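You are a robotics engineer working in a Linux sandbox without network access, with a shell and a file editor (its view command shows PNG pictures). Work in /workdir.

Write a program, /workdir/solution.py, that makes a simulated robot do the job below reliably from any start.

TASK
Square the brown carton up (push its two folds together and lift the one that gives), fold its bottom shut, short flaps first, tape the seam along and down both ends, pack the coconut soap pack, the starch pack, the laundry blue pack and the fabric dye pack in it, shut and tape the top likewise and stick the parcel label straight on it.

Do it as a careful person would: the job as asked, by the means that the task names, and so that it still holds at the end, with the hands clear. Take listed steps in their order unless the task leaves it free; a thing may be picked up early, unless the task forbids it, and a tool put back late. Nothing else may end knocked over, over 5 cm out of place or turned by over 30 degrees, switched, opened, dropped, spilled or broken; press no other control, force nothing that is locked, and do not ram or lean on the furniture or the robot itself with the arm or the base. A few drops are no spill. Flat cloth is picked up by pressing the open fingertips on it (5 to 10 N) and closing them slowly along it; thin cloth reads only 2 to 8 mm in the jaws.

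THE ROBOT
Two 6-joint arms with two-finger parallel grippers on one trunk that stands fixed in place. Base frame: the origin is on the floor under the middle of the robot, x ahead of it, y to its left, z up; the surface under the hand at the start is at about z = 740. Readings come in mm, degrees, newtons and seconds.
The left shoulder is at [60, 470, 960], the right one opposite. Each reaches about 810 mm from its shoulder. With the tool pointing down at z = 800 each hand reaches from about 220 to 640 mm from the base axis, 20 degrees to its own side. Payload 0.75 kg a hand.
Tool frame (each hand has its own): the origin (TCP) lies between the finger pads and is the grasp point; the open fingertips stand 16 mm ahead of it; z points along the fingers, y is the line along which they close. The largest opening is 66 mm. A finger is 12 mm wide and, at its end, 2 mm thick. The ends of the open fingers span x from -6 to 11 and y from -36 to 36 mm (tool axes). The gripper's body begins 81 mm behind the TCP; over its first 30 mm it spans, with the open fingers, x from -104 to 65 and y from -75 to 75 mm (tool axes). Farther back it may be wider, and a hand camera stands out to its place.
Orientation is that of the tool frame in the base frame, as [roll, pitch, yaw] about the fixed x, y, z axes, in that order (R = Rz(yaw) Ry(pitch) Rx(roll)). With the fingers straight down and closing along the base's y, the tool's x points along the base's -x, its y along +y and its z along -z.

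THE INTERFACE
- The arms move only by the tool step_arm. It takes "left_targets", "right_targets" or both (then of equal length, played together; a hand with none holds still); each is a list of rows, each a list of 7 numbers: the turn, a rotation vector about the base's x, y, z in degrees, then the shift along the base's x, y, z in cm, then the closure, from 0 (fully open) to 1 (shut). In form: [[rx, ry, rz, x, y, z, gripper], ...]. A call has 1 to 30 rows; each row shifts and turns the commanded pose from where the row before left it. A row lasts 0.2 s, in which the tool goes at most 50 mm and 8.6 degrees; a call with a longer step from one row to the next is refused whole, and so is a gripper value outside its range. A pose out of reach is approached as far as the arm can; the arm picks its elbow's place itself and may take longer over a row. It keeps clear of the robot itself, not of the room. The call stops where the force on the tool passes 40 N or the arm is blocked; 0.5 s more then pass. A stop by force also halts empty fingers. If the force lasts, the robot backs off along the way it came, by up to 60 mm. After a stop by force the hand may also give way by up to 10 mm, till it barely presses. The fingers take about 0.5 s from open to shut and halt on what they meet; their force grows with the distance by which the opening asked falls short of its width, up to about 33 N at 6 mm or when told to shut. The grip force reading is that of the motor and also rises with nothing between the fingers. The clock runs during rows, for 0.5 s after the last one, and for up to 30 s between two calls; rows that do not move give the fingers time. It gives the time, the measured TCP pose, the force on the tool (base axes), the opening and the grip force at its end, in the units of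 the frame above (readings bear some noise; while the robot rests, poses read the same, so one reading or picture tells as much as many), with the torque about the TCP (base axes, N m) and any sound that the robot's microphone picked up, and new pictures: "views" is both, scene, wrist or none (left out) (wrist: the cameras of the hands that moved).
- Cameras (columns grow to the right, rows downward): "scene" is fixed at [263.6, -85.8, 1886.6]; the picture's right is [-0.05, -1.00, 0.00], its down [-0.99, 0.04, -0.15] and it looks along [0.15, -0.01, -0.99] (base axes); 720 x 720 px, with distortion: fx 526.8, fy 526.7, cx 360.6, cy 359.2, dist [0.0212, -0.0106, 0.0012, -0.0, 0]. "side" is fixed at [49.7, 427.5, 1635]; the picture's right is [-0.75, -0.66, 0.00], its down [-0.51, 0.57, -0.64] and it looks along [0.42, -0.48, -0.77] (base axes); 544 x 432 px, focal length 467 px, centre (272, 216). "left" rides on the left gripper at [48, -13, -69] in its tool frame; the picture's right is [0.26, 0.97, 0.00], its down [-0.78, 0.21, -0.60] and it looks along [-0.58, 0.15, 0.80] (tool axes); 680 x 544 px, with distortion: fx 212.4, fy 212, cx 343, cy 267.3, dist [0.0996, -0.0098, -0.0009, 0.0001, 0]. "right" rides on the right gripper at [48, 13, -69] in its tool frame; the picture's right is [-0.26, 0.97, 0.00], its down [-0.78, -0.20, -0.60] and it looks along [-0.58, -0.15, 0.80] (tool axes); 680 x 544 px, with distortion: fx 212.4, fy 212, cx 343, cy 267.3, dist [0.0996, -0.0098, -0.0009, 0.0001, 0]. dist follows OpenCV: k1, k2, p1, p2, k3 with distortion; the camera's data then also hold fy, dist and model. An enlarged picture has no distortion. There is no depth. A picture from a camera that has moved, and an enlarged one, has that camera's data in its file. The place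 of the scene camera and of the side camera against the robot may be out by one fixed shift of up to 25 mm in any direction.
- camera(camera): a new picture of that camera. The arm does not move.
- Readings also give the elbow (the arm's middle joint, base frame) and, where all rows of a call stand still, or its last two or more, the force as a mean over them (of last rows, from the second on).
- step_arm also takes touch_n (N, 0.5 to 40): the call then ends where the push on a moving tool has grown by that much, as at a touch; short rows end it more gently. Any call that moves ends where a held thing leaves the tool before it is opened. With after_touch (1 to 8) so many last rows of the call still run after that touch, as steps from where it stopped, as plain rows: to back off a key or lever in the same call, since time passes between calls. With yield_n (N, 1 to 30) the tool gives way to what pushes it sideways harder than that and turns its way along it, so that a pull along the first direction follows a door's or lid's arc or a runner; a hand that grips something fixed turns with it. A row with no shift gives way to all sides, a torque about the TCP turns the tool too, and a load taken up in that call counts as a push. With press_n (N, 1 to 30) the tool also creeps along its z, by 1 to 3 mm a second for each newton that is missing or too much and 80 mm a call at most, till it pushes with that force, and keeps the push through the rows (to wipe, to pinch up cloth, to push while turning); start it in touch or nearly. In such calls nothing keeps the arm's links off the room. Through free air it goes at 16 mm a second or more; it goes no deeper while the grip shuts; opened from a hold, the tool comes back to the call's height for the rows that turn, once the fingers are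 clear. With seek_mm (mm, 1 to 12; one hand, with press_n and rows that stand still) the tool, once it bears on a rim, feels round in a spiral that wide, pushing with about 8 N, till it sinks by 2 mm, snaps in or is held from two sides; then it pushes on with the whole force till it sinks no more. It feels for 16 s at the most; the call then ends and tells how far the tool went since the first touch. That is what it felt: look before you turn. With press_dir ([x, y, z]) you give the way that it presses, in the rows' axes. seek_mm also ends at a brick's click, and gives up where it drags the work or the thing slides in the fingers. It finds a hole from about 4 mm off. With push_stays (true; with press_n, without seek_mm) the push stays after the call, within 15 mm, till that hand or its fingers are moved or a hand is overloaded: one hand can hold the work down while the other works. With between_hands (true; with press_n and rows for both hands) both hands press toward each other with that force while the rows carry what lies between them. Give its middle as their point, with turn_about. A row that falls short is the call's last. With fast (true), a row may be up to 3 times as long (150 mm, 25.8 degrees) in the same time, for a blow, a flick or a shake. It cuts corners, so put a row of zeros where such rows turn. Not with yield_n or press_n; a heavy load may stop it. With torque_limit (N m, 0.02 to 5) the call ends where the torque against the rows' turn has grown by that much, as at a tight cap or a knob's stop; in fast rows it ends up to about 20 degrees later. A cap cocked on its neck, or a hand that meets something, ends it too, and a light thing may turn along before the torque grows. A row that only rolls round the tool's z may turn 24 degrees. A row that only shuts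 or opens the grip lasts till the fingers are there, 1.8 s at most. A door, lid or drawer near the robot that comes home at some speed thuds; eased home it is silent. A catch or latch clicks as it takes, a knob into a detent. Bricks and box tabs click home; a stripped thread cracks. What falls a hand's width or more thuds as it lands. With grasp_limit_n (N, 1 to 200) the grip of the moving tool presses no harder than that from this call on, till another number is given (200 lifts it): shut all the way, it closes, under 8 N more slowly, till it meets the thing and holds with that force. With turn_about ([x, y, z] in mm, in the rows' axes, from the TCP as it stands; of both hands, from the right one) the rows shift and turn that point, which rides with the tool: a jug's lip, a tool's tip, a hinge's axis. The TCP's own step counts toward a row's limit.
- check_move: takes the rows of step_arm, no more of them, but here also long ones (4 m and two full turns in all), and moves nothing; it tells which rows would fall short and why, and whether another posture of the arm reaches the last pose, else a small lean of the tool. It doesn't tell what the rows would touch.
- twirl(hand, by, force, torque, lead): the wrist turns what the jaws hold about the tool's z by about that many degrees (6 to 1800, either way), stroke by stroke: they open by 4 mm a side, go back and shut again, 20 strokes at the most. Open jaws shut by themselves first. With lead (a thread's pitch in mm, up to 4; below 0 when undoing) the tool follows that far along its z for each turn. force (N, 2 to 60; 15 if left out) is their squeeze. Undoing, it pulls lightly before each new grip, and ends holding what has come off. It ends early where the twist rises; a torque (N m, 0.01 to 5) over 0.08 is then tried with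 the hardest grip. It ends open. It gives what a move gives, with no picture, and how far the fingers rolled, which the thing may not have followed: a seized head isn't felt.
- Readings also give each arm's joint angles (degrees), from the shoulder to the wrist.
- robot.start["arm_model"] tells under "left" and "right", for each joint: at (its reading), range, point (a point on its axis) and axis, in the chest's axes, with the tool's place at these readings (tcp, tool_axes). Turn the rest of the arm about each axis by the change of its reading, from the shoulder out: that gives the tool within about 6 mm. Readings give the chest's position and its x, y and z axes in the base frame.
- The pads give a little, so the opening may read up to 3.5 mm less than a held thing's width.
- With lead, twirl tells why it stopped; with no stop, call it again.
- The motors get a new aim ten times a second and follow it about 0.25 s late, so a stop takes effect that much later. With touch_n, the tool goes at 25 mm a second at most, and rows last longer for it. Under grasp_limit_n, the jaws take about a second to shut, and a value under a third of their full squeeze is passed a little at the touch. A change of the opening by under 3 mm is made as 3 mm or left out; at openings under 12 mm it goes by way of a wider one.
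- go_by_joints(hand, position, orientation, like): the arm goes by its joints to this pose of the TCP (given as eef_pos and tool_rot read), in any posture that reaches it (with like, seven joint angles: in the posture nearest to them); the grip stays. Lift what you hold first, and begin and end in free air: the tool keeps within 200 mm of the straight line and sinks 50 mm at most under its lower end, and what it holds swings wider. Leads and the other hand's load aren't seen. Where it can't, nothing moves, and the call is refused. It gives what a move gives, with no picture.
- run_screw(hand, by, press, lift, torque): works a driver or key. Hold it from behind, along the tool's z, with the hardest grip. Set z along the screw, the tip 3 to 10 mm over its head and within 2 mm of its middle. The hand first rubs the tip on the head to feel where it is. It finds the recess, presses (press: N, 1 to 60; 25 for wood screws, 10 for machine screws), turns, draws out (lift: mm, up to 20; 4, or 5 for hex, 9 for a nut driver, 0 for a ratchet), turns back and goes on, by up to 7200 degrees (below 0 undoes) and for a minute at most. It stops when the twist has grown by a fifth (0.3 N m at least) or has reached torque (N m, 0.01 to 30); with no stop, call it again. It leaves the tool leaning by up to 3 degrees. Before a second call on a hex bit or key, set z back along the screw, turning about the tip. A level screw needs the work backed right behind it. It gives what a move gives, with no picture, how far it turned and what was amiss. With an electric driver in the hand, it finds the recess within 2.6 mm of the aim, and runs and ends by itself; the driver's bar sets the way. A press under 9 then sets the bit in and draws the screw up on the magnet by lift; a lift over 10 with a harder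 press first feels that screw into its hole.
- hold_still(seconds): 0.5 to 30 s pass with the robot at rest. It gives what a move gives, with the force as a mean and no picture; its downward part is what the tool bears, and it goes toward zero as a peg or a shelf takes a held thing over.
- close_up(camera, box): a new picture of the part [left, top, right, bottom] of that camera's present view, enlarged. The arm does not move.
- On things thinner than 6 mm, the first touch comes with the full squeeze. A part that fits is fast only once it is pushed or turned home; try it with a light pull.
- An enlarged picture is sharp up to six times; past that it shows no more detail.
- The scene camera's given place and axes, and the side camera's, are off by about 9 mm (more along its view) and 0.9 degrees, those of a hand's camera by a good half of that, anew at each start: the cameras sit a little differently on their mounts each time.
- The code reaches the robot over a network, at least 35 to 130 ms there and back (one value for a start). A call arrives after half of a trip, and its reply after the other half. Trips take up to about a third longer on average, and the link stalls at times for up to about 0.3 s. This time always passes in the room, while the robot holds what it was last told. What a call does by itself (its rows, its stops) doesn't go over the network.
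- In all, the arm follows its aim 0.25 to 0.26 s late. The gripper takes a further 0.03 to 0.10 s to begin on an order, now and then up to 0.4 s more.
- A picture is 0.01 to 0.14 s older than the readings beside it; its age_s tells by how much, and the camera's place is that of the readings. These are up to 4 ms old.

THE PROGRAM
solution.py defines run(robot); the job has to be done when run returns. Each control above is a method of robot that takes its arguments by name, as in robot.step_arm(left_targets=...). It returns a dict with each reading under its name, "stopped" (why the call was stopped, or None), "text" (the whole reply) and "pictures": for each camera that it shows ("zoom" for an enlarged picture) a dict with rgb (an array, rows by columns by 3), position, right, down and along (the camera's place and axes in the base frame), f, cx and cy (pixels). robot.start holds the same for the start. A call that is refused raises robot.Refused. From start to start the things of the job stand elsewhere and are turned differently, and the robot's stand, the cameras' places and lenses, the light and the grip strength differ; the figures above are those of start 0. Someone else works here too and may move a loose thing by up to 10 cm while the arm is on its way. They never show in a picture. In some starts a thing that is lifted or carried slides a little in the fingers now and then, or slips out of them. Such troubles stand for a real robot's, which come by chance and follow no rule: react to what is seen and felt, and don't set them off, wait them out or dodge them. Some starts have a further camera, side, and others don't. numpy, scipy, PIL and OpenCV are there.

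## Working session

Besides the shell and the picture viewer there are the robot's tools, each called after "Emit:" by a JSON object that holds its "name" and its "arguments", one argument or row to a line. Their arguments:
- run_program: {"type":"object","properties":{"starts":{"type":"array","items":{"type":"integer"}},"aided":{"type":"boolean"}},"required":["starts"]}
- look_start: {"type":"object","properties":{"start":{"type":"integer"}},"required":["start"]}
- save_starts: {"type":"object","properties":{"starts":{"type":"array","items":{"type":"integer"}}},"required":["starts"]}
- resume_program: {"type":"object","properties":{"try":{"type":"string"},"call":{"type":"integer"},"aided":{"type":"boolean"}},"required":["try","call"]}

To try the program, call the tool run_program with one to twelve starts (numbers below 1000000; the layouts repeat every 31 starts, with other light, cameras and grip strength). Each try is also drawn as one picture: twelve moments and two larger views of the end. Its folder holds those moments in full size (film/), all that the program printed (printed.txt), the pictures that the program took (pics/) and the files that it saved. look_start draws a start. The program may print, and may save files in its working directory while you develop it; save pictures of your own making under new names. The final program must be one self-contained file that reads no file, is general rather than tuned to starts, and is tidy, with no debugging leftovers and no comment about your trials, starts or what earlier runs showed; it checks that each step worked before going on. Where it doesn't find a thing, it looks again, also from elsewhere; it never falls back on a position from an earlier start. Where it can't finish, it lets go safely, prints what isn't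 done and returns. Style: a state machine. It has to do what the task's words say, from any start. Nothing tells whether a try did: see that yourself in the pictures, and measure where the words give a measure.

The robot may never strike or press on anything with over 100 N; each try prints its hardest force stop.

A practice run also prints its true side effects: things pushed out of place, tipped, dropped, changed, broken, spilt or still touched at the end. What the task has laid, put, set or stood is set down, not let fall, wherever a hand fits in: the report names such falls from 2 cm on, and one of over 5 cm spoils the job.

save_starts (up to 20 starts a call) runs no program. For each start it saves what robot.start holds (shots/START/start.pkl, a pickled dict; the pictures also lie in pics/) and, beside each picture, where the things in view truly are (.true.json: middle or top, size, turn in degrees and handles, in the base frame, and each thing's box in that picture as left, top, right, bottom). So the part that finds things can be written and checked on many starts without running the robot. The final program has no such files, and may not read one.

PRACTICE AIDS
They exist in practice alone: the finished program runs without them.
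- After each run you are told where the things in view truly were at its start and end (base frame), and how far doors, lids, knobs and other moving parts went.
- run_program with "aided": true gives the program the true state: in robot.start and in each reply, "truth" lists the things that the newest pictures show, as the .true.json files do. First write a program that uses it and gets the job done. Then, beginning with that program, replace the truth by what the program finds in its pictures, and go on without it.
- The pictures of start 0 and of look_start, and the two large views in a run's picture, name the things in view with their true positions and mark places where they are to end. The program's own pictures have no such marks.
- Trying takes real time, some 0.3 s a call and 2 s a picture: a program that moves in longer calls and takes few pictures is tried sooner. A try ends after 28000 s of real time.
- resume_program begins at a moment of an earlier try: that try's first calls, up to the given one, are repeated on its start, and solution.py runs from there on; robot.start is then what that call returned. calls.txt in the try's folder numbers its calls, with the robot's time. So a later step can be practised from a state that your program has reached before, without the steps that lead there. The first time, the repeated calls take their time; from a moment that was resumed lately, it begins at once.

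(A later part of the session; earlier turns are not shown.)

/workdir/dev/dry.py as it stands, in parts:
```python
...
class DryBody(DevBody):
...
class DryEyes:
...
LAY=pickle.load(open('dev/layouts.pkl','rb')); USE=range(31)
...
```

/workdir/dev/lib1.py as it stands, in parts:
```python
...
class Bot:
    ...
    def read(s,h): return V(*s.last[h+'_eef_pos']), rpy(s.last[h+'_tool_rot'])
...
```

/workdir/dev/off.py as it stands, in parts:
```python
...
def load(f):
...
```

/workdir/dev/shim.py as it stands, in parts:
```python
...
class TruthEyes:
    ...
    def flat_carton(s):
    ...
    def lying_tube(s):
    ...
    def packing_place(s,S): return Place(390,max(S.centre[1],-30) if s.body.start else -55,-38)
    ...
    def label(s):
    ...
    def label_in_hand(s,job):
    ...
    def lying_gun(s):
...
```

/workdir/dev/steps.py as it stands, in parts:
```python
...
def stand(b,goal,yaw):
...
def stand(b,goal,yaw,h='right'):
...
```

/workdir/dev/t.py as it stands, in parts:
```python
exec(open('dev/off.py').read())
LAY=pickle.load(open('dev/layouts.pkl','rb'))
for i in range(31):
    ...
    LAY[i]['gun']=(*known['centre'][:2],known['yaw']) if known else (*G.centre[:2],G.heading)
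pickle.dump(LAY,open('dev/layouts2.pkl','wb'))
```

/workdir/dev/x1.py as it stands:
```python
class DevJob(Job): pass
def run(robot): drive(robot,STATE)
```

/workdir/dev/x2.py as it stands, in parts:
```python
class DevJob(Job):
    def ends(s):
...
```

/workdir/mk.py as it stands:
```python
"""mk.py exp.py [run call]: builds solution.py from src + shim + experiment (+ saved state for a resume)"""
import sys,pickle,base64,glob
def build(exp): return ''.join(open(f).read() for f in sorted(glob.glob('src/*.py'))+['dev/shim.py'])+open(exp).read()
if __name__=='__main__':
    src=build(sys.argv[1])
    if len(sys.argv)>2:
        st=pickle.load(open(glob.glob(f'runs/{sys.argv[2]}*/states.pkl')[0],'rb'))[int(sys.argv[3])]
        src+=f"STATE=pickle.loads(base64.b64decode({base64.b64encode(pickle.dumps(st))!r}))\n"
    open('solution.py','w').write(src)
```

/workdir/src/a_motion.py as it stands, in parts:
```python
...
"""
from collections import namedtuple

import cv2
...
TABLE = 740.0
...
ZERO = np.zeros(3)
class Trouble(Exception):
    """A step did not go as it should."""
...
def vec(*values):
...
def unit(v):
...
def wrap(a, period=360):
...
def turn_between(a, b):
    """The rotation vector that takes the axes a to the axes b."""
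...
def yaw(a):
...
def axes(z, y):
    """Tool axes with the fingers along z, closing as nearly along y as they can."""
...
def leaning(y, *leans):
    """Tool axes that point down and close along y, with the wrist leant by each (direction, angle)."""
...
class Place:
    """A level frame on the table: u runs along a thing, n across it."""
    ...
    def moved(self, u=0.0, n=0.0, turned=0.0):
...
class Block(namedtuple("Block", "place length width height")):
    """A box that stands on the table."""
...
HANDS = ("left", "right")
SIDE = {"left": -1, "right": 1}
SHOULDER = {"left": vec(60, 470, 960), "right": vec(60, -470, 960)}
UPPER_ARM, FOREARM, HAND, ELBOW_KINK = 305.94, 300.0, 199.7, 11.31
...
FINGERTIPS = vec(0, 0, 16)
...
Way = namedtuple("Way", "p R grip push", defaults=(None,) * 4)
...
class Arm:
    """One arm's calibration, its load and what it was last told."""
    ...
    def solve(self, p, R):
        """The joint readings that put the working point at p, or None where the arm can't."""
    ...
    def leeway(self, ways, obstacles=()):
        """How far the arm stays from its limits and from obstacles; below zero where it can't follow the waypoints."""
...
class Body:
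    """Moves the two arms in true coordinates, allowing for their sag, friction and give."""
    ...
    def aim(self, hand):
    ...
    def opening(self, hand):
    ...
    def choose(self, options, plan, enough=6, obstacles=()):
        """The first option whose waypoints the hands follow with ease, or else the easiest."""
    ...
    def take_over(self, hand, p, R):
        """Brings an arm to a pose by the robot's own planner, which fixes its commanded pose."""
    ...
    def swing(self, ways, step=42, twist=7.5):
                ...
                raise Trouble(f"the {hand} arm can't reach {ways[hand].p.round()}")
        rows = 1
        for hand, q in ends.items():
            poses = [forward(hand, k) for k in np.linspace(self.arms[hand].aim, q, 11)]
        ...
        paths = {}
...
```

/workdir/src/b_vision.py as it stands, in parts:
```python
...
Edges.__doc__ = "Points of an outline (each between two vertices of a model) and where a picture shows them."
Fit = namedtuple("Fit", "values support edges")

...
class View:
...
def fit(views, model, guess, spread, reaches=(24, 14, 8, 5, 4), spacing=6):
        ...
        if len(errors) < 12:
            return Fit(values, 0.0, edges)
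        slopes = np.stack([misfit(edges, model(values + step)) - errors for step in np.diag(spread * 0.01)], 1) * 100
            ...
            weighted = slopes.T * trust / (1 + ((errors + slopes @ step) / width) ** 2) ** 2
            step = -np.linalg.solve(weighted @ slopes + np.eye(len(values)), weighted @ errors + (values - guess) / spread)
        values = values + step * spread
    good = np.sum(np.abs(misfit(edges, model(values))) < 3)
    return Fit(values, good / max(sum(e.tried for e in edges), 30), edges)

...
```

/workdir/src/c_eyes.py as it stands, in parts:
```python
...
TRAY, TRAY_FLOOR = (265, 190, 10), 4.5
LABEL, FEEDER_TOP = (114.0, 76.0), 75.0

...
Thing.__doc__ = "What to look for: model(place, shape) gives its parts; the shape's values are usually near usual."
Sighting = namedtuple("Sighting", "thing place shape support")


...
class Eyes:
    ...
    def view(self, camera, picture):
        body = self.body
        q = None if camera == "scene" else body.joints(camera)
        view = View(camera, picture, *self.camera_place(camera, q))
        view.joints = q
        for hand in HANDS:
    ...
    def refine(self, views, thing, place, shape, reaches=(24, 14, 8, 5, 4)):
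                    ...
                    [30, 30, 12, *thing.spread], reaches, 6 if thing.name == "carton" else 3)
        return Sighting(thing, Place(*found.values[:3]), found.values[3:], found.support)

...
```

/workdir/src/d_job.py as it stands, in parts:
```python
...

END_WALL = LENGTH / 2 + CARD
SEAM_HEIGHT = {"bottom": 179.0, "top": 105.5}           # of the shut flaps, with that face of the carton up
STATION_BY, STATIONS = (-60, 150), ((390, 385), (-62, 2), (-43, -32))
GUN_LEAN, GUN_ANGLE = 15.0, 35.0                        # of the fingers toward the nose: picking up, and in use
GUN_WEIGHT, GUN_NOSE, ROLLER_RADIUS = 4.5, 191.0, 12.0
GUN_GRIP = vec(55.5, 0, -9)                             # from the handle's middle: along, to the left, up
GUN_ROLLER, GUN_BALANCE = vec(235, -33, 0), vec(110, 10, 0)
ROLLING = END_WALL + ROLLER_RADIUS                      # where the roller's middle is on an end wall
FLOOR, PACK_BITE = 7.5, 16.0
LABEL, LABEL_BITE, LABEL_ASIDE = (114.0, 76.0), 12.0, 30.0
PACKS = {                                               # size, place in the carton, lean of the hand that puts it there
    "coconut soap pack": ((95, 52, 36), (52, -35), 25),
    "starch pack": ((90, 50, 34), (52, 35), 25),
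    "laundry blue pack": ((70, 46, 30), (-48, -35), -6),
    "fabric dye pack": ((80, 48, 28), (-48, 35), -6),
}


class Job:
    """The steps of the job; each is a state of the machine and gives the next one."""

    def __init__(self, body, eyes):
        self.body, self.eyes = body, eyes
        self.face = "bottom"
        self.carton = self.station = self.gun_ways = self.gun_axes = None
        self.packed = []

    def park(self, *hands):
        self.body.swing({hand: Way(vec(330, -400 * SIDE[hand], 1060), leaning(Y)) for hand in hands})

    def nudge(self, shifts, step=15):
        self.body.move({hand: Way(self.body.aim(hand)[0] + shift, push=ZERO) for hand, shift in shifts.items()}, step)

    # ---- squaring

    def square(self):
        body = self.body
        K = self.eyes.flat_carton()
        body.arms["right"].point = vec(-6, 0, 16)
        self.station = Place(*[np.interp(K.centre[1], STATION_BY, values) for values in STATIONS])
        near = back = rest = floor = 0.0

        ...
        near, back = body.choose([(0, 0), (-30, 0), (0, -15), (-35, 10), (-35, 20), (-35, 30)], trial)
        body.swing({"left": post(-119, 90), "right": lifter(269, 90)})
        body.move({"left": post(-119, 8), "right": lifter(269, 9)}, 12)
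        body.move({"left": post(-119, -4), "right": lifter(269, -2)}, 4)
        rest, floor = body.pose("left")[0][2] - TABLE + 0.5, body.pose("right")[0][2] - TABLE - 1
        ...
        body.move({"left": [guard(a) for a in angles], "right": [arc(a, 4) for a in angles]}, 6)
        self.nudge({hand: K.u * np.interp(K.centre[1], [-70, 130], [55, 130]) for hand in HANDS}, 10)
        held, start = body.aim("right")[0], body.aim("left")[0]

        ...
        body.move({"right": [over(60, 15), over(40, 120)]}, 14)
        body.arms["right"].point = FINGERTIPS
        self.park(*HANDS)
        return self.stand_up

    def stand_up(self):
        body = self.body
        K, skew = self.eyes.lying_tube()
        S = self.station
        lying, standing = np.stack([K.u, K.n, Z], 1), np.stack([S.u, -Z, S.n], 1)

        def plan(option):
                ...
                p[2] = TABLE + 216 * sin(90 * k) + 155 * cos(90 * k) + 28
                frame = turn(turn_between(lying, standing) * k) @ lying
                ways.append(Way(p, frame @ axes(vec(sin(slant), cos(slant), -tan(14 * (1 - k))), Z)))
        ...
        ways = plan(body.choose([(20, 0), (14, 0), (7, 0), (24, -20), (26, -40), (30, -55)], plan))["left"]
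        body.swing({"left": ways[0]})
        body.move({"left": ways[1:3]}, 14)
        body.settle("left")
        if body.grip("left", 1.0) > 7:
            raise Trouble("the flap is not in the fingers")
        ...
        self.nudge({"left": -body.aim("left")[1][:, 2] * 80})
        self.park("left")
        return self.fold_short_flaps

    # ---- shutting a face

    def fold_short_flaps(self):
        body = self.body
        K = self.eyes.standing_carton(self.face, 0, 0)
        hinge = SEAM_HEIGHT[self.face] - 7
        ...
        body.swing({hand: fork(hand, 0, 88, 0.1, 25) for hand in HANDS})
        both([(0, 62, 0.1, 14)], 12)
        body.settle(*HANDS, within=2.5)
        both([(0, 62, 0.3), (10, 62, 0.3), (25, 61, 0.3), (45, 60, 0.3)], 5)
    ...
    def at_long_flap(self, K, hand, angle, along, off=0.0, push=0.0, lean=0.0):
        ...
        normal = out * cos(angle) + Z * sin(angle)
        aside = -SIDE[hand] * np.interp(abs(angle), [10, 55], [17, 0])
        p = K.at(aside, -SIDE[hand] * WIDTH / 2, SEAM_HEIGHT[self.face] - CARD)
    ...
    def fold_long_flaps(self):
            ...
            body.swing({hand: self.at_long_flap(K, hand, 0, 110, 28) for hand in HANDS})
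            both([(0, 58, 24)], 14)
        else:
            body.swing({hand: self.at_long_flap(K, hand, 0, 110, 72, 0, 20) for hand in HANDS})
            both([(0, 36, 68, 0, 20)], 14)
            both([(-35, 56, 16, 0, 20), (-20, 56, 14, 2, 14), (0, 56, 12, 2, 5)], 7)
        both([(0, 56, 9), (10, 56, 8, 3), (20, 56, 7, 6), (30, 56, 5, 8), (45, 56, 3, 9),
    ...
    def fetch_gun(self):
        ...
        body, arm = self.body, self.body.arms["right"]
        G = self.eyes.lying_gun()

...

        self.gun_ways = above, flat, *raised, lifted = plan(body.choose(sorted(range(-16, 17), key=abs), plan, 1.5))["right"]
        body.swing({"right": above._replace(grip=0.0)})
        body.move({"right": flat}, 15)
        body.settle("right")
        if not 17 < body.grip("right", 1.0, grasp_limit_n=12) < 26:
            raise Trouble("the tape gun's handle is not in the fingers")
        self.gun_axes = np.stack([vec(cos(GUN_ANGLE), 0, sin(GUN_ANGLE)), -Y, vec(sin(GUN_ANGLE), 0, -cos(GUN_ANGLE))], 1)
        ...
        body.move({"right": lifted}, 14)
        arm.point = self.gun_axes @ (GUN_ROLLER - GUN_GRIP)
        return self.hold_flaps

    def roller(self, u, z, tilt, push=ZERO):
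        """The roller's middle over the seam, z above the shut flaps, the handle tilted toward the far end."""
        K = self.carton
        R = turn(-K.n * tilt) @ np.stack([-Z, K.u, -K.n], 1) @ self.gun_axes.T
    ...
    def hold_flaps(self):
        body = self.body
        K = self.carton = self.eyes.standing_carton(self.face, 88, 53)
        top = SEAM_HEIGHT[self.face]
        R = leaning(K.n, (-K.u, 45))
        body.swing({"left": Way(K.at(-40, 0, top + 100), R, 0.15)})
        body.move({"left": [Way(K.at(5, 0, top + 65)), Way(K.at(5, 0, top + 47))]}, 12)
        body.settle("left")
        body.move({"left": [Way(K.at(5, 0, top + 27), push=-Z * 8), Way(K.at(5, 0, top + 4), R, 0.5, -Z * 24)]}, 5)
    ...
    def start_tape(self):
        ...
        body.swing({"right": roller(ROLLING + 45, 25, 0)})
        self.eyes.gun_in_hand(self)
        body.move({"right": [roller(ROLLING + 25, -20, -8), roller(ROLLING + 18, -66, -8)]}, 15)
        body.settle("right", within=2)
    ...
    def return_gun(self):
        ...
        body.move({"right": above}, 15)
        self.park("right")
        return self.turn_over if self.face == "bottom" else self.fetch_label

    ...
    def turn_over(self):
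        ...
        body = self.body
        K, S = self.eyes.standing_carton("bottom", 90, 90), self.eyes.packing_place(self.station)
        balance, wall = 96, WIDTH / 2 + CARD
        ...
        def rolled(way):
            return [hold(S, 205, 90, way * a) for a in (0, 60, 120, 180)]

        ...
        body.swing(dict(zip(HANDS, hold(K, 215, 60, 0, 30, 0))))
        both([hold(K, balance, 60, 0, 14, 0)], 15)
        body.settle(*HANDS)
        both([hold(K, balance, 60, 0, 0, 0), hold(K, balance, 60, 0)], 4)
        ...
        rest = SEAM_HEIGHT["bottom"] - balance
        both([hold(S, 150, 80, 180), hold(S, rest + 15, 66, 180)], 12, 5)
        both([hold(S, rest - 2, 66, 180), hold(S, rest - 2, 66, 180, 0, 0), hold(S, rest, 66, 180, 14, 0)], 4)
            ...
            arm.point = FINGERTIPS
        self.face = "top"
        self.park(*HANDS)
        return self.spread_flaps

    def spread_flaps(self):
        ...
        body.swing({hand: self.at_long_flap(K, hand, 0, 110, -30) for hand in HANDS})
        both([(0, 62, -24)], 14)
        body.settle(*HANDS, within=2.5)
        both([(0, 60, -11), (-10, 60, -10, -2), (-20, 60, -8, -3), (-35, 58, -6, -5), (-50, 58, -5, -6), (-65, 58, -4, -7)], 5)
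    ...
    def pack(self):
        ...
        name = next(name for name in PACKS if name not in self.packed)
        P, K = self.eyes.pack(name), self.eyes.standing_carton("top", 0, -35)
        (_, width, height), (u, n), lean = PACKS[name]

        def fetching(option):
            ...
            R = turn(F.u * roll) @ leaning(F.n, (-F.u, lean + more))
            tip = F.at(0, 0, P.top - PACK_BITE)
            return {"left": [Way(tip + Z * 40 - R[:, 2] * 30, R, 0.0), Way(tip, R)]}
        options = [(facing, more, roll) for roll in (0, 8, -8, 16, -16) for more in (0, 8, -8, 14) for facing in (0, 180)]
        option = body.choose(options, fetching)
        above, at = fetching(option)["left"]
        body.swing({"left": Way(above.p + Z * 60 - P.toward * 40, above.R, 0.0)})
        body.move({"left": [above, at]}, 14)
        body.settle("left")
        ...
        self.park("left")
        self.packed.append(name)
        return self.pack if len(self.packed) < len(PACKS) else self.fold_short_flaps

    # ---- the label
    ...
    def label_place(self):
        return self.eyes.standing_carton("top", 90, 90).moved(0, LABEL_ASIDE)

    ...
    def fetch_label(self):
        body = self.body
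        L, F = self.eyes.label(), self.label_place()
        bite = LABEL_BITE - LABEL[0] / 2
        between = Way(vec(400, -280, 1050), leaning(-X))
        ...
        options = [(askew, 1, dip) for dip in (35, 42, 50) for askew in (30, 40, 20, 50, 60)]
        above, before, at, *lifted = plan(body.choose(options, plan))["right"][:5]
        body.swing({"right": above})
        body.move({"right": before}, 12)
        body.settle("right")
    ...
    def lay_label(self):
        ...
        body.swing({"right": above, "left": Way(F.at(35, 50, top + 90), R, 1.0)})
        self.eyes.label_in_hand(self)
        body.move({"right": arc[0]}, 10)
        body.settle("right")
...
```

```bash
cd /workdir; cat > dev/grid2.py <<'E'
import sys; sys.argv=['x','dev/x1.py','USE=()']
exec(open('dev/dry.py').read().split("ALL={}")[0])
L=dict(LAY[15]); L['gun']=(460,-480,0); L['packs']={k:(450,400,0) for k in L['packs']}
def test(x,y,h,face,first,until,tw=5):
    global TURN,TWIST; TURN=0; TWIST=tw
    b=DryBody.__new__(DryBody); b.arms={h:Arm(h) for h in HANDS}; b.t=0; b.stat={}; b.where={}; b.sounds=[]; job=b.job=DevJob(b,DryEyes(b,L))
    for k,a in b.arms.items(): a.aim=a.solve(vec(350,-450*SIDE[k],1080),leaning(Y))
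    job.station=job.eyes.top=Place(x,y,h); job.eyes.packing_place=lambda S:job.station; job.face=face; step=getattr(job,first)
    try:
        while step and step.__name__!=until: b.cur=step.__name__; step=step()
    except Trouble as e: return '  X  '
    S=[v for k,v in b.stat.items() if not k.startswith('fetch')]
    return '%2d/%2d'%(min(99,604-max(v['reach'] for v in S)),min(99,min(v['marg'] for v in S)))
for name,face,first,until in (('short','bottom','fold_short_flaps','fold_long_flaps'),('long','bottom','fold_long_flaps','fetch_gun'),('tape','bottom','fetch_gun','return_gun'),('turn','bottom','turn_over','spread_flaps'),('spread+pack','top','spread_flaps','fold_short_flaps'),('shortT','top','fold_short_flaps','fold_long_flaps'),('longT','top','fold_long_flaps','fetch_gun'),('tapeT','top','fetch_gun','return_gun'),('label','top','fetch_label',None)):
    print(name)
    for y in (-70,-35,0,25): print('%4d'%y,' | '.join(' '.join(test(x,y,h,face,first,until) for h in (-45,-37,-29,-21)) for x in (370,395)))
E
mv src src_new; cp -r src_bak1 src; python3 dev/grid2.py; rm -r src; mv src_new src
```

```text
short
 -70 45/25 34/22 19/19   X   | 35/23 22/20  6/13   X  
 -35 48/29 24/29  1/19  2/18 | 29/29  6/22  6/20  1/ 8
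   0 29/29  6/22  6/21  6/19 | 11/25 12/24 12/23   X  
  25 15/26  3/20  4/19   X   |  9/23 10/23   X     X  
long
 -70 54/28 54/28 51/22 39/15 | 40/28 43/25 36/18 21/10
 -35 64/29 49/27 33/20 18/12 | 47/28 31/23 16/15  0/ 4
   0 42/28 27/24 11/16   X   | 25/23 10/18   X     X  
  25 26/24 10/18   X     X   |  9/18   X     X     X  
tape
 -70 16/ 8 65/ 8 71/ 8 45/ 8 | 18/ 8 68/ 8 57/ 8 24/ 8
 -35   X   31/ 8 66/ 8 33/ 8 |   X   34/ 8 46/ 8 12/ 8
   0   X     X   49/ 8 18/ 8 |   X    1/ 7 32/ 8   X  
  25   X     X   25/ 8  7/ 8 |   X     X   21/ 8   X  
turn
 -70   X   17/ 2 56/11 95/17 |   X     X   35/ 7 74/14
 -35   X   34/ 7 74/14 99/20 |   X   13/ 1 52/10 91/17
   0 12/ 0 50/10 89/17 99/22 |   X   28/ 5 67/13 99/19
  25 23/ 3 61/12 99/19 99/24 |   X   38/ 7 77/15 99/21
spread+pack
 -70  9/ 6  7/ 5  4/ 4  4/ 4 |  1/ 5   X     X     X  
 -35 11/ 9 10/ 9  9/ 8  8/ 7 | 12/ 9 11/ 8  9/ 7  7/ 6
   0 40/17 39/17 38/16 27/15 | 26/14 26/14 25/13 10/12
  25 56/21 42/21 26/20 10/17 | 40/19 25/18  9/16   X  
shortT
 -70 63/20 52/17 40/14 23/10 | 53/17 43/15 25/11  3/ 7
 -35 75/26 51/24 27/21  4/13 | 56/24 31/22  7/15  6/11
   0 56/24 31/22  7/15  6/14 | 37/21 12/18 11/16 10/13
  25 41/21 16/18  4/13  3/11 | 22/17 10/16  9/14   X  
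longT
 -70 80/30 79/29 76/25 62/22 | 61/28 68/25 59/21 43/17
 -35 90/28 74/24 57/20 40/16 | 72/24 56/20 38/16 21/11
   0 67/23 51/19 34/15 16/ 9 | 50/19 33/14 16/ 9   X  
  25 50/19 34/15 16/ 9   X   | 33/15 16/ 9   X     X  
tapeT
 -70 28/ 8 78/ 8 91/ 8 73/ 8 | 30/ 8 82/ 8 81/ 8 50/ 8
 -35   X   44/ 8 95/ 8 59/ 8 |   X   47/ 8 73/ 8 38/ 8
   0   X    9/ 6 62/ 8 44/ 8 |   X   12/ 7 59/ 8 23/ 8
  25   X     X   38/ 8 33/ 8 |   X     X   41/ 8 12/ 8
label
 -70   X     X   19/13 36/18 |   X     X    1/ 6 24/14
 -35   X   13/14 41/19 66/20 |   X     X   22/15 49/17
   0  2/ 4 33/13 61/17 89/16 |   X   13/12 41/14 69/13
  25 14/ 6 11/ 7 47/13 83/13 |   X    8/ 5 44/11 80/10
```

```bash
cd /workdir; python3 - <<'E'
import pickle
L=pickle.load(open('dev/layouts2.pkl','rb'))
for i,g in {0:(468,-410,-3),4:(451,-314,0),10:(460,-262,0),15:(451,-364,0)}.items(): L[i]['gun']=g
pickle.dump(L,open('dev/layouts.pkl','wb'))
s=open('src/b_vision.py').read()
s=s.replace('Fit = namedtuple("Fit", "values support edges")','Fit = namedtuple("Fit", "values doubt support edges")\nFit.__doc__ = "The fitted values, their uncertainty, the share of the outline in view that agrees, and the edges."')
s=s.replace("return Fit(values, 0.0, edges)","return Fit(values, spread, 0.0, edges)")
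s=s.replace("""            step = -np.linalg.solve(weighted @ slopes + np.eye(len(values)), weighted @ errors + (values - guess) / spread)
""","""            variance = np.linalg.inv(weighted @ slopes + np.eye(len(values)))
            step = -variance @ (weighted @ errors + (values - guess) / spread)
""").replace("return Fit(values, good /","return Fit(values, np.sqrt(np.diag(variance)) * spread, good /")
open('src/b_vision.py','w').write(s)
s=open('src/c_eyes.py').read()
s=s.replace('''Sighting = namedtuple("Sighting", "thing place shape support")
''','''

class Sighting(namedtuple("Sighting", "thing place shape doubt support")):
    """Where a thing was seen, how uncertain that is, and the share of its outline in view that agrees."""

    def sure(self):
        return self.support > 0.55 and self.doubt < 1.2
''')
s=s.replace("found.values[3:], found.support)","found.values[3:], found.doubt[:3].max(), found.support)")
open('src/c_eyes.py','w').write(s)

s=open('src/d_job.py').read()
a=s.index("END_WALL ="); b=s.index("    # ---- squaring")
s=s[:a]+'''END_WALL = LENGTH / 2 + CARD
SEAM_HEIGHT = {"bottom": 179.0, "top": 105.5}           # of the shut flaps, with that face of the carton up
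GUN_LEAN, GUN_ANGLE = 15.0, 35.0                        # of the fingers toward the nose: picking up, and in use
GUN_WEIGHT, GUN_NOSE, ROLLER_RADIUS = 4.5, 191.0, 12.0
GUN_GRIP, GUN_BALANCE = vec(55.5, 0, -9), vec(110, 10, 0)
ROLLING = END_WALL + ROLLER_RADIUS                      # where the roller's middle is on an end wall
FLOOR, PACK_BITE = 7.5, 16.0
LABEL_BITE, LABEL_ASIDE = 12.0, 27.0
PACKING = {                                             # place in the carton, lean of the hand that puts it there
    "coconut soap pack": (52, -35, 25), "starch pack": (52, 35, 25),
    "laundry blue pack": (-48, -35, -6), "fabric dye pack": (-48, 35, -6),
}
BACK_OF_TABLE = Block(Place(900, 0, 0), 500, 2000, 450)
BEYOND_CARTON = (vec(-40, 400, 390), vec(-150, 300, 450), vec(60, 330, 440))    # a hand camera's places, from the left
OVERHEAD = ((-50, 400, Y), (-90, 420, X), (40, 330, Y))                         # its places ahead and up, and its wide way


class Job:
    """The steps of the job; each is a state of the machine and gives the next one."""

    def __init__(self, robot):
        self.body = Body(robot)
        self.eyes = Eyes(self.body)
        self.face, self.packed = "bottom", []
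        self.seen = {}                                  # the last sighting of each thing
        self.carton = self.station = self.tray = None
        self.gun_ways = self.gun_axes = self.label_hold = None

    # ---- looking

    def watching(self, hand, eye, target, wide):
        """The pose that puts a hand's camera at eye, aimed at target with its wide way about along wide."""
        arm, lens = self.body.arms[hand], self.eyes.lenses[hand][0]
        ways = [Way(eye + R @ (arm.point - lens), R) for R in (axes(target - eye, wide), axes(target - eye, -wide))]
        return self.body.choose(ways, lambda way: {hand: [way]}, 30)

    def park(self, *hands, attempt=0):
        """Takes hands aside, to where their cameras see the carton."""
        target = self.station.at(z=100) if self.station else vec(430, -30, TABLE)
        self.body.swing({hand: self.watching(hand, target * [1, 1, 0] + Z * TABLE + BEYOND_CARTON[attempt] * [1, -SIDE[hand], 1],
                                             target, X) for hand in hands})

    def find(self, things, near, reach, turns, viewpoint):
        """Looks for one of these things, from up to three viewpoints; viewpoint moves the hands and names the cameras."""
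        views = []
        for attempt in range(3):
            views = views[-2:] + self.eyes.look(viewpoint(attempt), near.at(z=things[0].height), max(reach) + 200)
            sighting = self.eyes.locate(views, things, near, reach, turns)
            if sighting.sure():
                self.seen[sighting.thing.name] = sighting
                return sighting
        raise Trouble(f"the {things[0].name} can't be made out")

    def find_carton(self, *things, near=None, reach=(130, 130), hands=HANDS):
        def viewpoint(attempt):
            self.park(*hands, attempt=attempt)
            return ["scene", *hands]

        sighting = self.find(things, near or self.seen["carton"].place, reach, range(-48, 49, 6), viewpoint)
        self.carton = sighting.place
        return sighting

    def find_from_above(self, hand, thing, near, reach, turns):
        def viewpoint(attempt):
            ahead, up, wide = OVERHEAD[attempt]
            self.body.swing({hand: self.watching(hand, vec(min(near.centre[0], 500) + ahead, near.centre[1], TABLE + up),
                                                 near.at(z=thing.height), wide)})
            return ["scene", hand]

        return self.find([thing], near, reach, turns, viewpoint).place

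    def confirm(self, name, *cameras):
        """Makes sure, with the hands close by, that a thing is still where it was seen; gives its place."""
        before = self.seen[name]
        views = self.eyes.look(cameras, before.place.at(z=before.thing.height), 250)
        now = self.eyes.refine(views, before.thing, before.place, before.shape, (10, 6, 4))
        if now.support < 0.35 or np.linalg.norm(now.place.centre - before.place.centre) > 8 + 3 * now.doubt:
            raise Trouble(f"the {name} is no longer where it was seen")
        return now.place if now.sure() else before.place

    def nudge(self, shifts, step=15):
        self.body.move({hand: Way(self.body.aim(hand)[0] + shift, push=ZERO) for hand, shift in shifts.items()}, step)

    # ---- getting ready

    def get_ready(self):
        for hand in HANDS:
            self.body.take_over(hand, vec(350, -450 * SIDE[hand], 1080), leaning(Y))
        return self.calibrate

    def calibration_poses(self, hand, target, count):
        """Poses that show the target to a hand's camera, with the arm's joints as different as can be."""
        arm, lens = self.body.arms[hand], self.eyes.lenses[hand][0]
        toward = unit((SHOULDER[hand] - target) * [1, 1, 0])
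        options = []
        for back, aside, roll, distance in product((-10, 15, 35, 50), (-45, -22, 0, 22, 45), range(0, 360, 45), (300, 390)):
            R = leaning(yaw(roll) @ Y, (toward, back), (np.cross(Z, toward), aside))
            way = Way(target + R @ (arm.point - lens - Z * distance), R)
            if (way.p - R[:, 2] * HAND)[2] > TABLE + 300 and arm.leeway([way], [BACK_OF_TABLE]) > 12:
                options.append((arm.solve(way.p, way.R), way))
        angles = np.array([q for q, _ in options]) * [1, 1, 1, 1, 1, 0.6]
        chosen = [np.linalg.norm(angles - angles.mean(0), axis=1).argmin()]
        while len(chosen) < count:
            chosen.append(np.linalg.norm(angles[:, None] - angles[chosen], axis=2).min(1).argmax())
        return [options[i][1] for i in sorted(chosen, key=lambda i: angles[i, 5])]

    def calibrate(self):
        """Learns how the arms and cameras truly sit from pictures of the flat carton."""
        body, eyes = self.body, self.eyes
        flat = lying(FLAT, 0.2)

        def viewpoint(attempt):
            self.park(*HANDS, attempt=attempt)
            return ["scene"]

        K = self.find([flat], Place(450, 40, -90), (150, 240), range(-48, 49, 4), viewpoint).place
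        middle = K.at(WIDTH / 2, 0, 10)
        edges = [eyes.sight_flat(*eyes.look(["scene"], middle, 260), K)]
        for hand in HANDS:
            for way in self.calibration_poses(hand, middle, 8):
                body.swing({hand: way})
                edges.append(eyes.sight_flat(*eyes.look([hand], middle, 0), K))
            self.park(hand)
            self.confirm("carton", "scene")
        edges = [e for e in edges if e]
        cameras = [e.view.camera for e in edges]
        if "scene" not in cameras or min(map(cameras.count, HANDS)) < 5 or eyes.calibrate(K, edges) > 1.2:
            raise Trouble("the cameras could not be calibrated")
        return self.survey

    def survey(self):
        """Finds the tray and the tape gun, between which the carton is to stand."""
        near, packs = Place(480, 330, 0), []
        for name in PACKS:
            packs.append(self.find_from_above("left", lying_pack(name), near, (220, 240), range(-90, 90, 10)))
        heading = packs[0].heading + np.mean([wrap(P.heading - packs[0].heading, 180) for P in packs])
        self.tray = Block(Place(*np.mean([P.centre[:2] for P in packs], 0), heading), *TRAY)
        self.park("left")
        self.find_from_above("right", LYING_GUN, Place(380, -330, 0), (150, 220), range(-42, 43, 6))
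        return self.square

    def choose_station(self, face):
        """A place for the standing carton that both arms work well at, clear of the tray and the tape gun."""
        gun = self.seen["tape gun"].place

        def place(y):
            return Place(385, y, np.interp(y, [-70, 0], [-42, -34]) if face == "bottom" else -33)

        def cost(y):
            S = place(y)
            rim = np.array([S.at(u, n) for u in np.linspace(-114, 114, 13) for n in (-79, 0, 79)])
            to_gun = Block(S, 227, 157, 200).distance(np.array([gun.at(GUN_GRIP[0]), gun.at(GUN_ROLL[0])]))
            return max(0, 18 - self.tray.distance(rim)) + max(0, 105 - to_gun) / 2 + abs(y - (-40 if face == "bottom" else -15)) / 10

        return place(min(range(-70, 21, 2), key=cost))

'''+s[b:]
s=s.replace('''        K = self.eyes.flat_carton()
        body.arms["right"].point = vec(-6, 0, 16)
        self.station = Place(*[np.interp(K.centre[1], STATION_BY, values) for values in STATIONS])
''','''        K = self.find_carton(lying(FLAT, 0.2)).place
        body.arms["right"].point = vec(-6, 0, 16)
''').replace('''        body.swing({"left": post(-119, 90), "right": lifter(269, 90)})
''','''        body.swing({"left": post(-119, 90), "right": lifter(269, 90)})
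        self.confirm("carton", "scene", *HANDS)
''').replace('''        self.nudge({hand: K.u * np.interp(K.centre[1], [-70, 130], [55, 130]) for hand in HANDS}, 10)
''','''        slide = np.interp(K.centre[1], [-70, 130], [55, 130])
        self.nudge({hand: K.u * slide for hand in HANDS}, 10)
''').replace('''        body.arms["right"].point = FINGERTIPS
        self.park(*HANDS)
        return self.stand_up
''','''        body.arms["right"].point = FINGERTIPS
        if self.find_carton(lying(83), lying(50), lying(20), near=K.moved(slide)).shape[0] < 70:
            raise Trouble("the carton did not stay square")
        return self.stand_up
''').replace('''        K, skew = self.eyes.lying_tube()
        S = self.station
''','''        K, skew = self.carton, self.seen["carton"].shape[0]
        S = self.station = self.choose_station("bottom")
''').replace("lying, standing = np.stack","before, after = np.stack").replace("turn_between(lying, standing) * k) @ lying","turn_between(before, after) * k) @ before")
s=s.replace('''        body.swing({"left": ways[0]})
        body.move({"left": ways[1:3]}, 14)
''','''        body.swing({"left": ways[0]})
        self.confirm("carton", "scene", "right")
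        body.move({"left": ways[1:3]}, 14)
''').replace('''        self.park("left")
        return self.fold_short_flaps

    # ---- shutting''','''        self.find_carton(standing("bottom", 0, 0, 3), near=S)
        return self.fold_short_flaps

    # ---- shutting''').replace("K = self.eyes.standing_carton(self.face, 0, 0)","K = self.carton")
s=s.replace('''        both([(0, 62, 0.1, 14)], 12)
''','''        self.confirm("carton", "scene", *HANDS)
        both([(0, 62, 0.1, 14)], 12)
''').replace('''        self.park(*HANDS)
        return self.fold_long_flaps
''','''        self.find_carton(standing(self.face, 85, SPREAD[self.face]))
        return self.fold_long_flaps
''').replace("FLOOR, PACK_BITE =",'SPREAD = {"bottom": 0, "top": -38}                      # how far in the long flaps stand before they are folded\nFLOOR, PACK_BITE =')
s=s.replace('''        body = self.body
        spread = 0 if self.face == "bottom" else -35
        K = self.eyes.standing_carton(self.face, 85, spread)
''','''        body, K = self.body, self.carton
''').replace("aside = -SIDE[hand] * np.interp(abs(angle), [10, 55], [17, 0])","aside = -SIDE[hand] * np.interp(abs(angle), [10, 55], [17 if off >= 0 else 4, 0])")
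s=s.replace('''            both([(0, 58, 24)], 14)
''','''            self.confirm("carton", "scene", *HANDS)
            both([(0, 58, 24)], 14)
''').replace('''            both([(0, 36, 68, 0, 20)], 14)
''','''            self.confirm("carton", "scene", *HANDS)
            both([(0, 36, 68, 0, 20)], 14)
''').replace('''        self.park(*HANDS)
        return self.fetch_gun
''','''        if self.find_carton(standing(self.face, 88, 53, 12)).shape[1::2].min() < 35:
            raise Trouble("a long flap did not stay folded")
        return self.fetch_gun
''').replace("G = self.eyes.lying_gun()",'G = self.find_from_above("right", LYING_GUN, self.seen["tape gun"].place, (130, 130), range(-42, 43, 6))')
s=s.replace('''        body.swing({"right": above._replace(grip=0.0)})
        body.move({"right": flat}, 15)
''','''        body.swing({"right": above._replace(grip=0.0)})
        G = self.confirm("tape gun", "right")
        self.gun_ways = above, flat, *raised, lifted = plan(twist)["right"]
        body.move({"right": flat}, 15)
''').replace('''        self.gun_ways = above, flat, *raised, lifted = plan(body.choose(sorted(range(-16, 17), key=abs), plan, 1.5))["right"]
''','''        twist = body.choose(sorted(range(-16, 17), key=abs), plan, 1.5)
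        above = plan(twist)["right"][0]
''')
s=s.replace('''        arm.point = self.gun_axes @ (GUN_ROLLER - GUN_GRIP)
        return self.hold_flaps
''','''        self.check_gun()
        return self.hold_flaps

    def check_gun(self):
        """Measures how the gun sits in the fingers and makes its roller the working point."""
        hold = self.eyes.gun_in_hand((self.gun_axes @ -GUN_GRIP, self.gun_axes)) if self.body.opening("right") > 15 else None
        if hold is None:
            raise Trouble("the tape gun is not in the fingers")
        handle, self.gun_axes = hold
        self.body.arms["right"].point = handle + self.gun_axes @ GUN_ROLLER
''').replace("        self.eyes.gun_in_hand(self)\n","        self.check_gun()\n")
s=s.replace("K = self.carton = self.eyes.standing_carton(self.face, 88, 53)","K = self.carton").replace('''R, 0.15)})
''','''R, 0.15)})
        self.confirm("carton", "scene", "left")
''')
s=s.replace('''        self.park("right")
        return self.turn_over if''','''        if self.find_carton(standing(self.face, 90, 90, 12)).shape[1::2].min() < 80:
            raise Trouble("the flaps did not stay shut")
        return self.turn_over if''')
s=s.replace('''K, S = self.eyes.standing_carton("bottom", 90, 90), self.eyes.packing_place(self.station)''','''K, S, aloft = self.carton, self.choose_station("top"), Place(375, -10, -28)''')
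s=s.replace("return [hold(S, 205, 90, way * a)","return [hold(aloft, 205, 90, way * a)").replace('''        both([hold(K, balance, 60, 0, 14, 0)], 15)
''','''        self.confirm("carton", "scene", *HANDS)
        both([hold(K, balance, 60, 0, 14, 0)], 15)
''').replace("both([hold(S, 150, 80, 180), hold","both([hold(S, 150, 72, 180), hold").replace('''        self.face = "top"
        self.park(*HANDS)
''','''        self.face, self.station = "top", S
        self.find_carton(standing("top", 0, 0, 3), near=S)
''').replace('''        body = self.body
        K = self.eyes.standing_carton("top", 0, 0)
''','''        body, K = self.body, self.carton
''').replace('''        both([(0, 62, -24)], 14)
''','''        self.confirm("carton", "scene", *HANDS)
        both([(0, 62, -24)], 14)
''').replace('''        self.park(*HANDS)
        return self.pack
''','''        if self.find_carton(standing("top", 0, SPREAD["top"])).shape[1::2].max() > -22:
            raise Trouble("a long flap did not stay spread")
        return self.pack
''').replace('''        P, K = self.eyes.pack(name), self.eyes.standing_carton("top", 0, -35)
        (_, width, height), (u, n), lean = PACKS[name]
''','''        P, K = self.find_from_above("left", lying_pack(name), self.seen[name].place, (130, 130), range(-90, 90, 10)), self.carton
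        (_, width, height), (u, n, lean) = PACKS[name][0], PACKING[name]
        toward = unit((P.centre - SHOULDER["left"]) * [1, 1, 0])
''').replace("P.toward","toward").replace("P.top - PACK_BITE","TRAY_FLOOR + height - PACK_BITE")
s=s.replace('''        option = body.choose(options, fetching)
        above, at = fetching(option)["left"]
        body.swing({"left": Way(above.p + Z * 60 - toward * 40, above.R, 0.0)})
''','''        option = body.choose(options, fetching, 6, [Block(K, 227, 250, 180)])
        above = fetching(option)["left"][0]
        body.swing({"left": Way(above.p + Z * 60 - toward * 40, above.R, 0.0)})
        P = self.confirm(name, "left")
        above, at = fetching(option)["left"]
''').replace('''        self.park("left")
        self.packed.append(name)
''','''        self.packed.append(name)
        self.find_carton(standing("top", 0, SPREAD["top"]))
''').replace('''        return self.eyes.standing_carton("top", 90, 90).moved(0, LABEL_ASIDE)''','''        return self.carton.moved(0, LABEL_ASIDE)''')
s=s.replace('''        L, F = self.eyes.label(), self.label_place()
''','''        L = self.find_from_above("right", flat_label(FEEDER_TOP), Place(440, -490, 0), (200, 220), range(-48, 49, 6))
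        F = self.label_place()
''').replace("L.top","FEEDER_TOP").replace('''        above, before, at, *lifted = plan(body.choose(options, plan))["right"][:5]
        body.swing({"right": above})
''','''        option = body.choose(options, plan)
        body.swing({"right": plan(option)["right"][0]})
        L = self.confirm("label", "right")
        before, at, *lifted = plan(option)["right"][1:5]
''').replace("        self.eyes.label_in_hand(self)\n        body.move({\"right\": arc[0]}","        self.confirm(\"carton\", \"scene\", \"left\")\n        body.move({\"right\": arc[0]}").replace("        self.eyes.label_in_hand(self)\n","")
s=s.replace('''        self.park("left")
        return None''','''        self.find_carton(standing("top", 90, 90, 3))
        return None''')
open('src/d_job.py','w').write(s)
s=open('src/a_motion.py').read()
s=s.replace("from collections import namedtuple\n","from collections import Counter, namedtuple\nfrom itertools import product\n")
s=s.replace('''        rows = 1
        for hand, q in ends.items():''','''        if all(np.abs(q - self.arms[hand].aim).max() < 0.1 and ways[hand].grip is None for hand, q in ends.items()):
            return
        rows = 1
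        for hand, q in ends.items():''')
open('src/a_motion.py','w').write(s)
E
grep -n "self.eyes\.\|eyes\." src/d_job.py
```

```text
38:        arm, lens = self.body.arms[hand], self.eyes.lenses[hand][0]
52:            views = views[-2:] + self.eyes.look(viewpoint(attempt), near.at(z=things[0].height), max(reach) + 200)
53:            sighting = self.eyes.locate(views, things, near, reach, turns)
80:        views = self.eyes.look(cameras, before.place.at(z=before.thing.height), 250)
81:        now = self.eyes.refine(views, before.thing, before.place, before.shape, (10, 6, 4))
98:        arm, lens = self.body.arms[hand], self.eyes.lenses[hand][0]
123:        edges = [eyes.sight_flat(*eyes.look(["scene"], middle, 260), K)]
127:                edges.append(eyes.sight_flat(*eyes.look([hand], middle, 0), K))
132:        if "scene" not in cameras or min(map(cameras.count, HANDS)) < 5 or eyes.calibrate(K, edges) > 1.2:
368:        hold = self.eyes.gun_in_hand((self.gun_axes @ -GUN_GRIP, self.gun_axes)) if self.body.opening("right") > 15 else None
```

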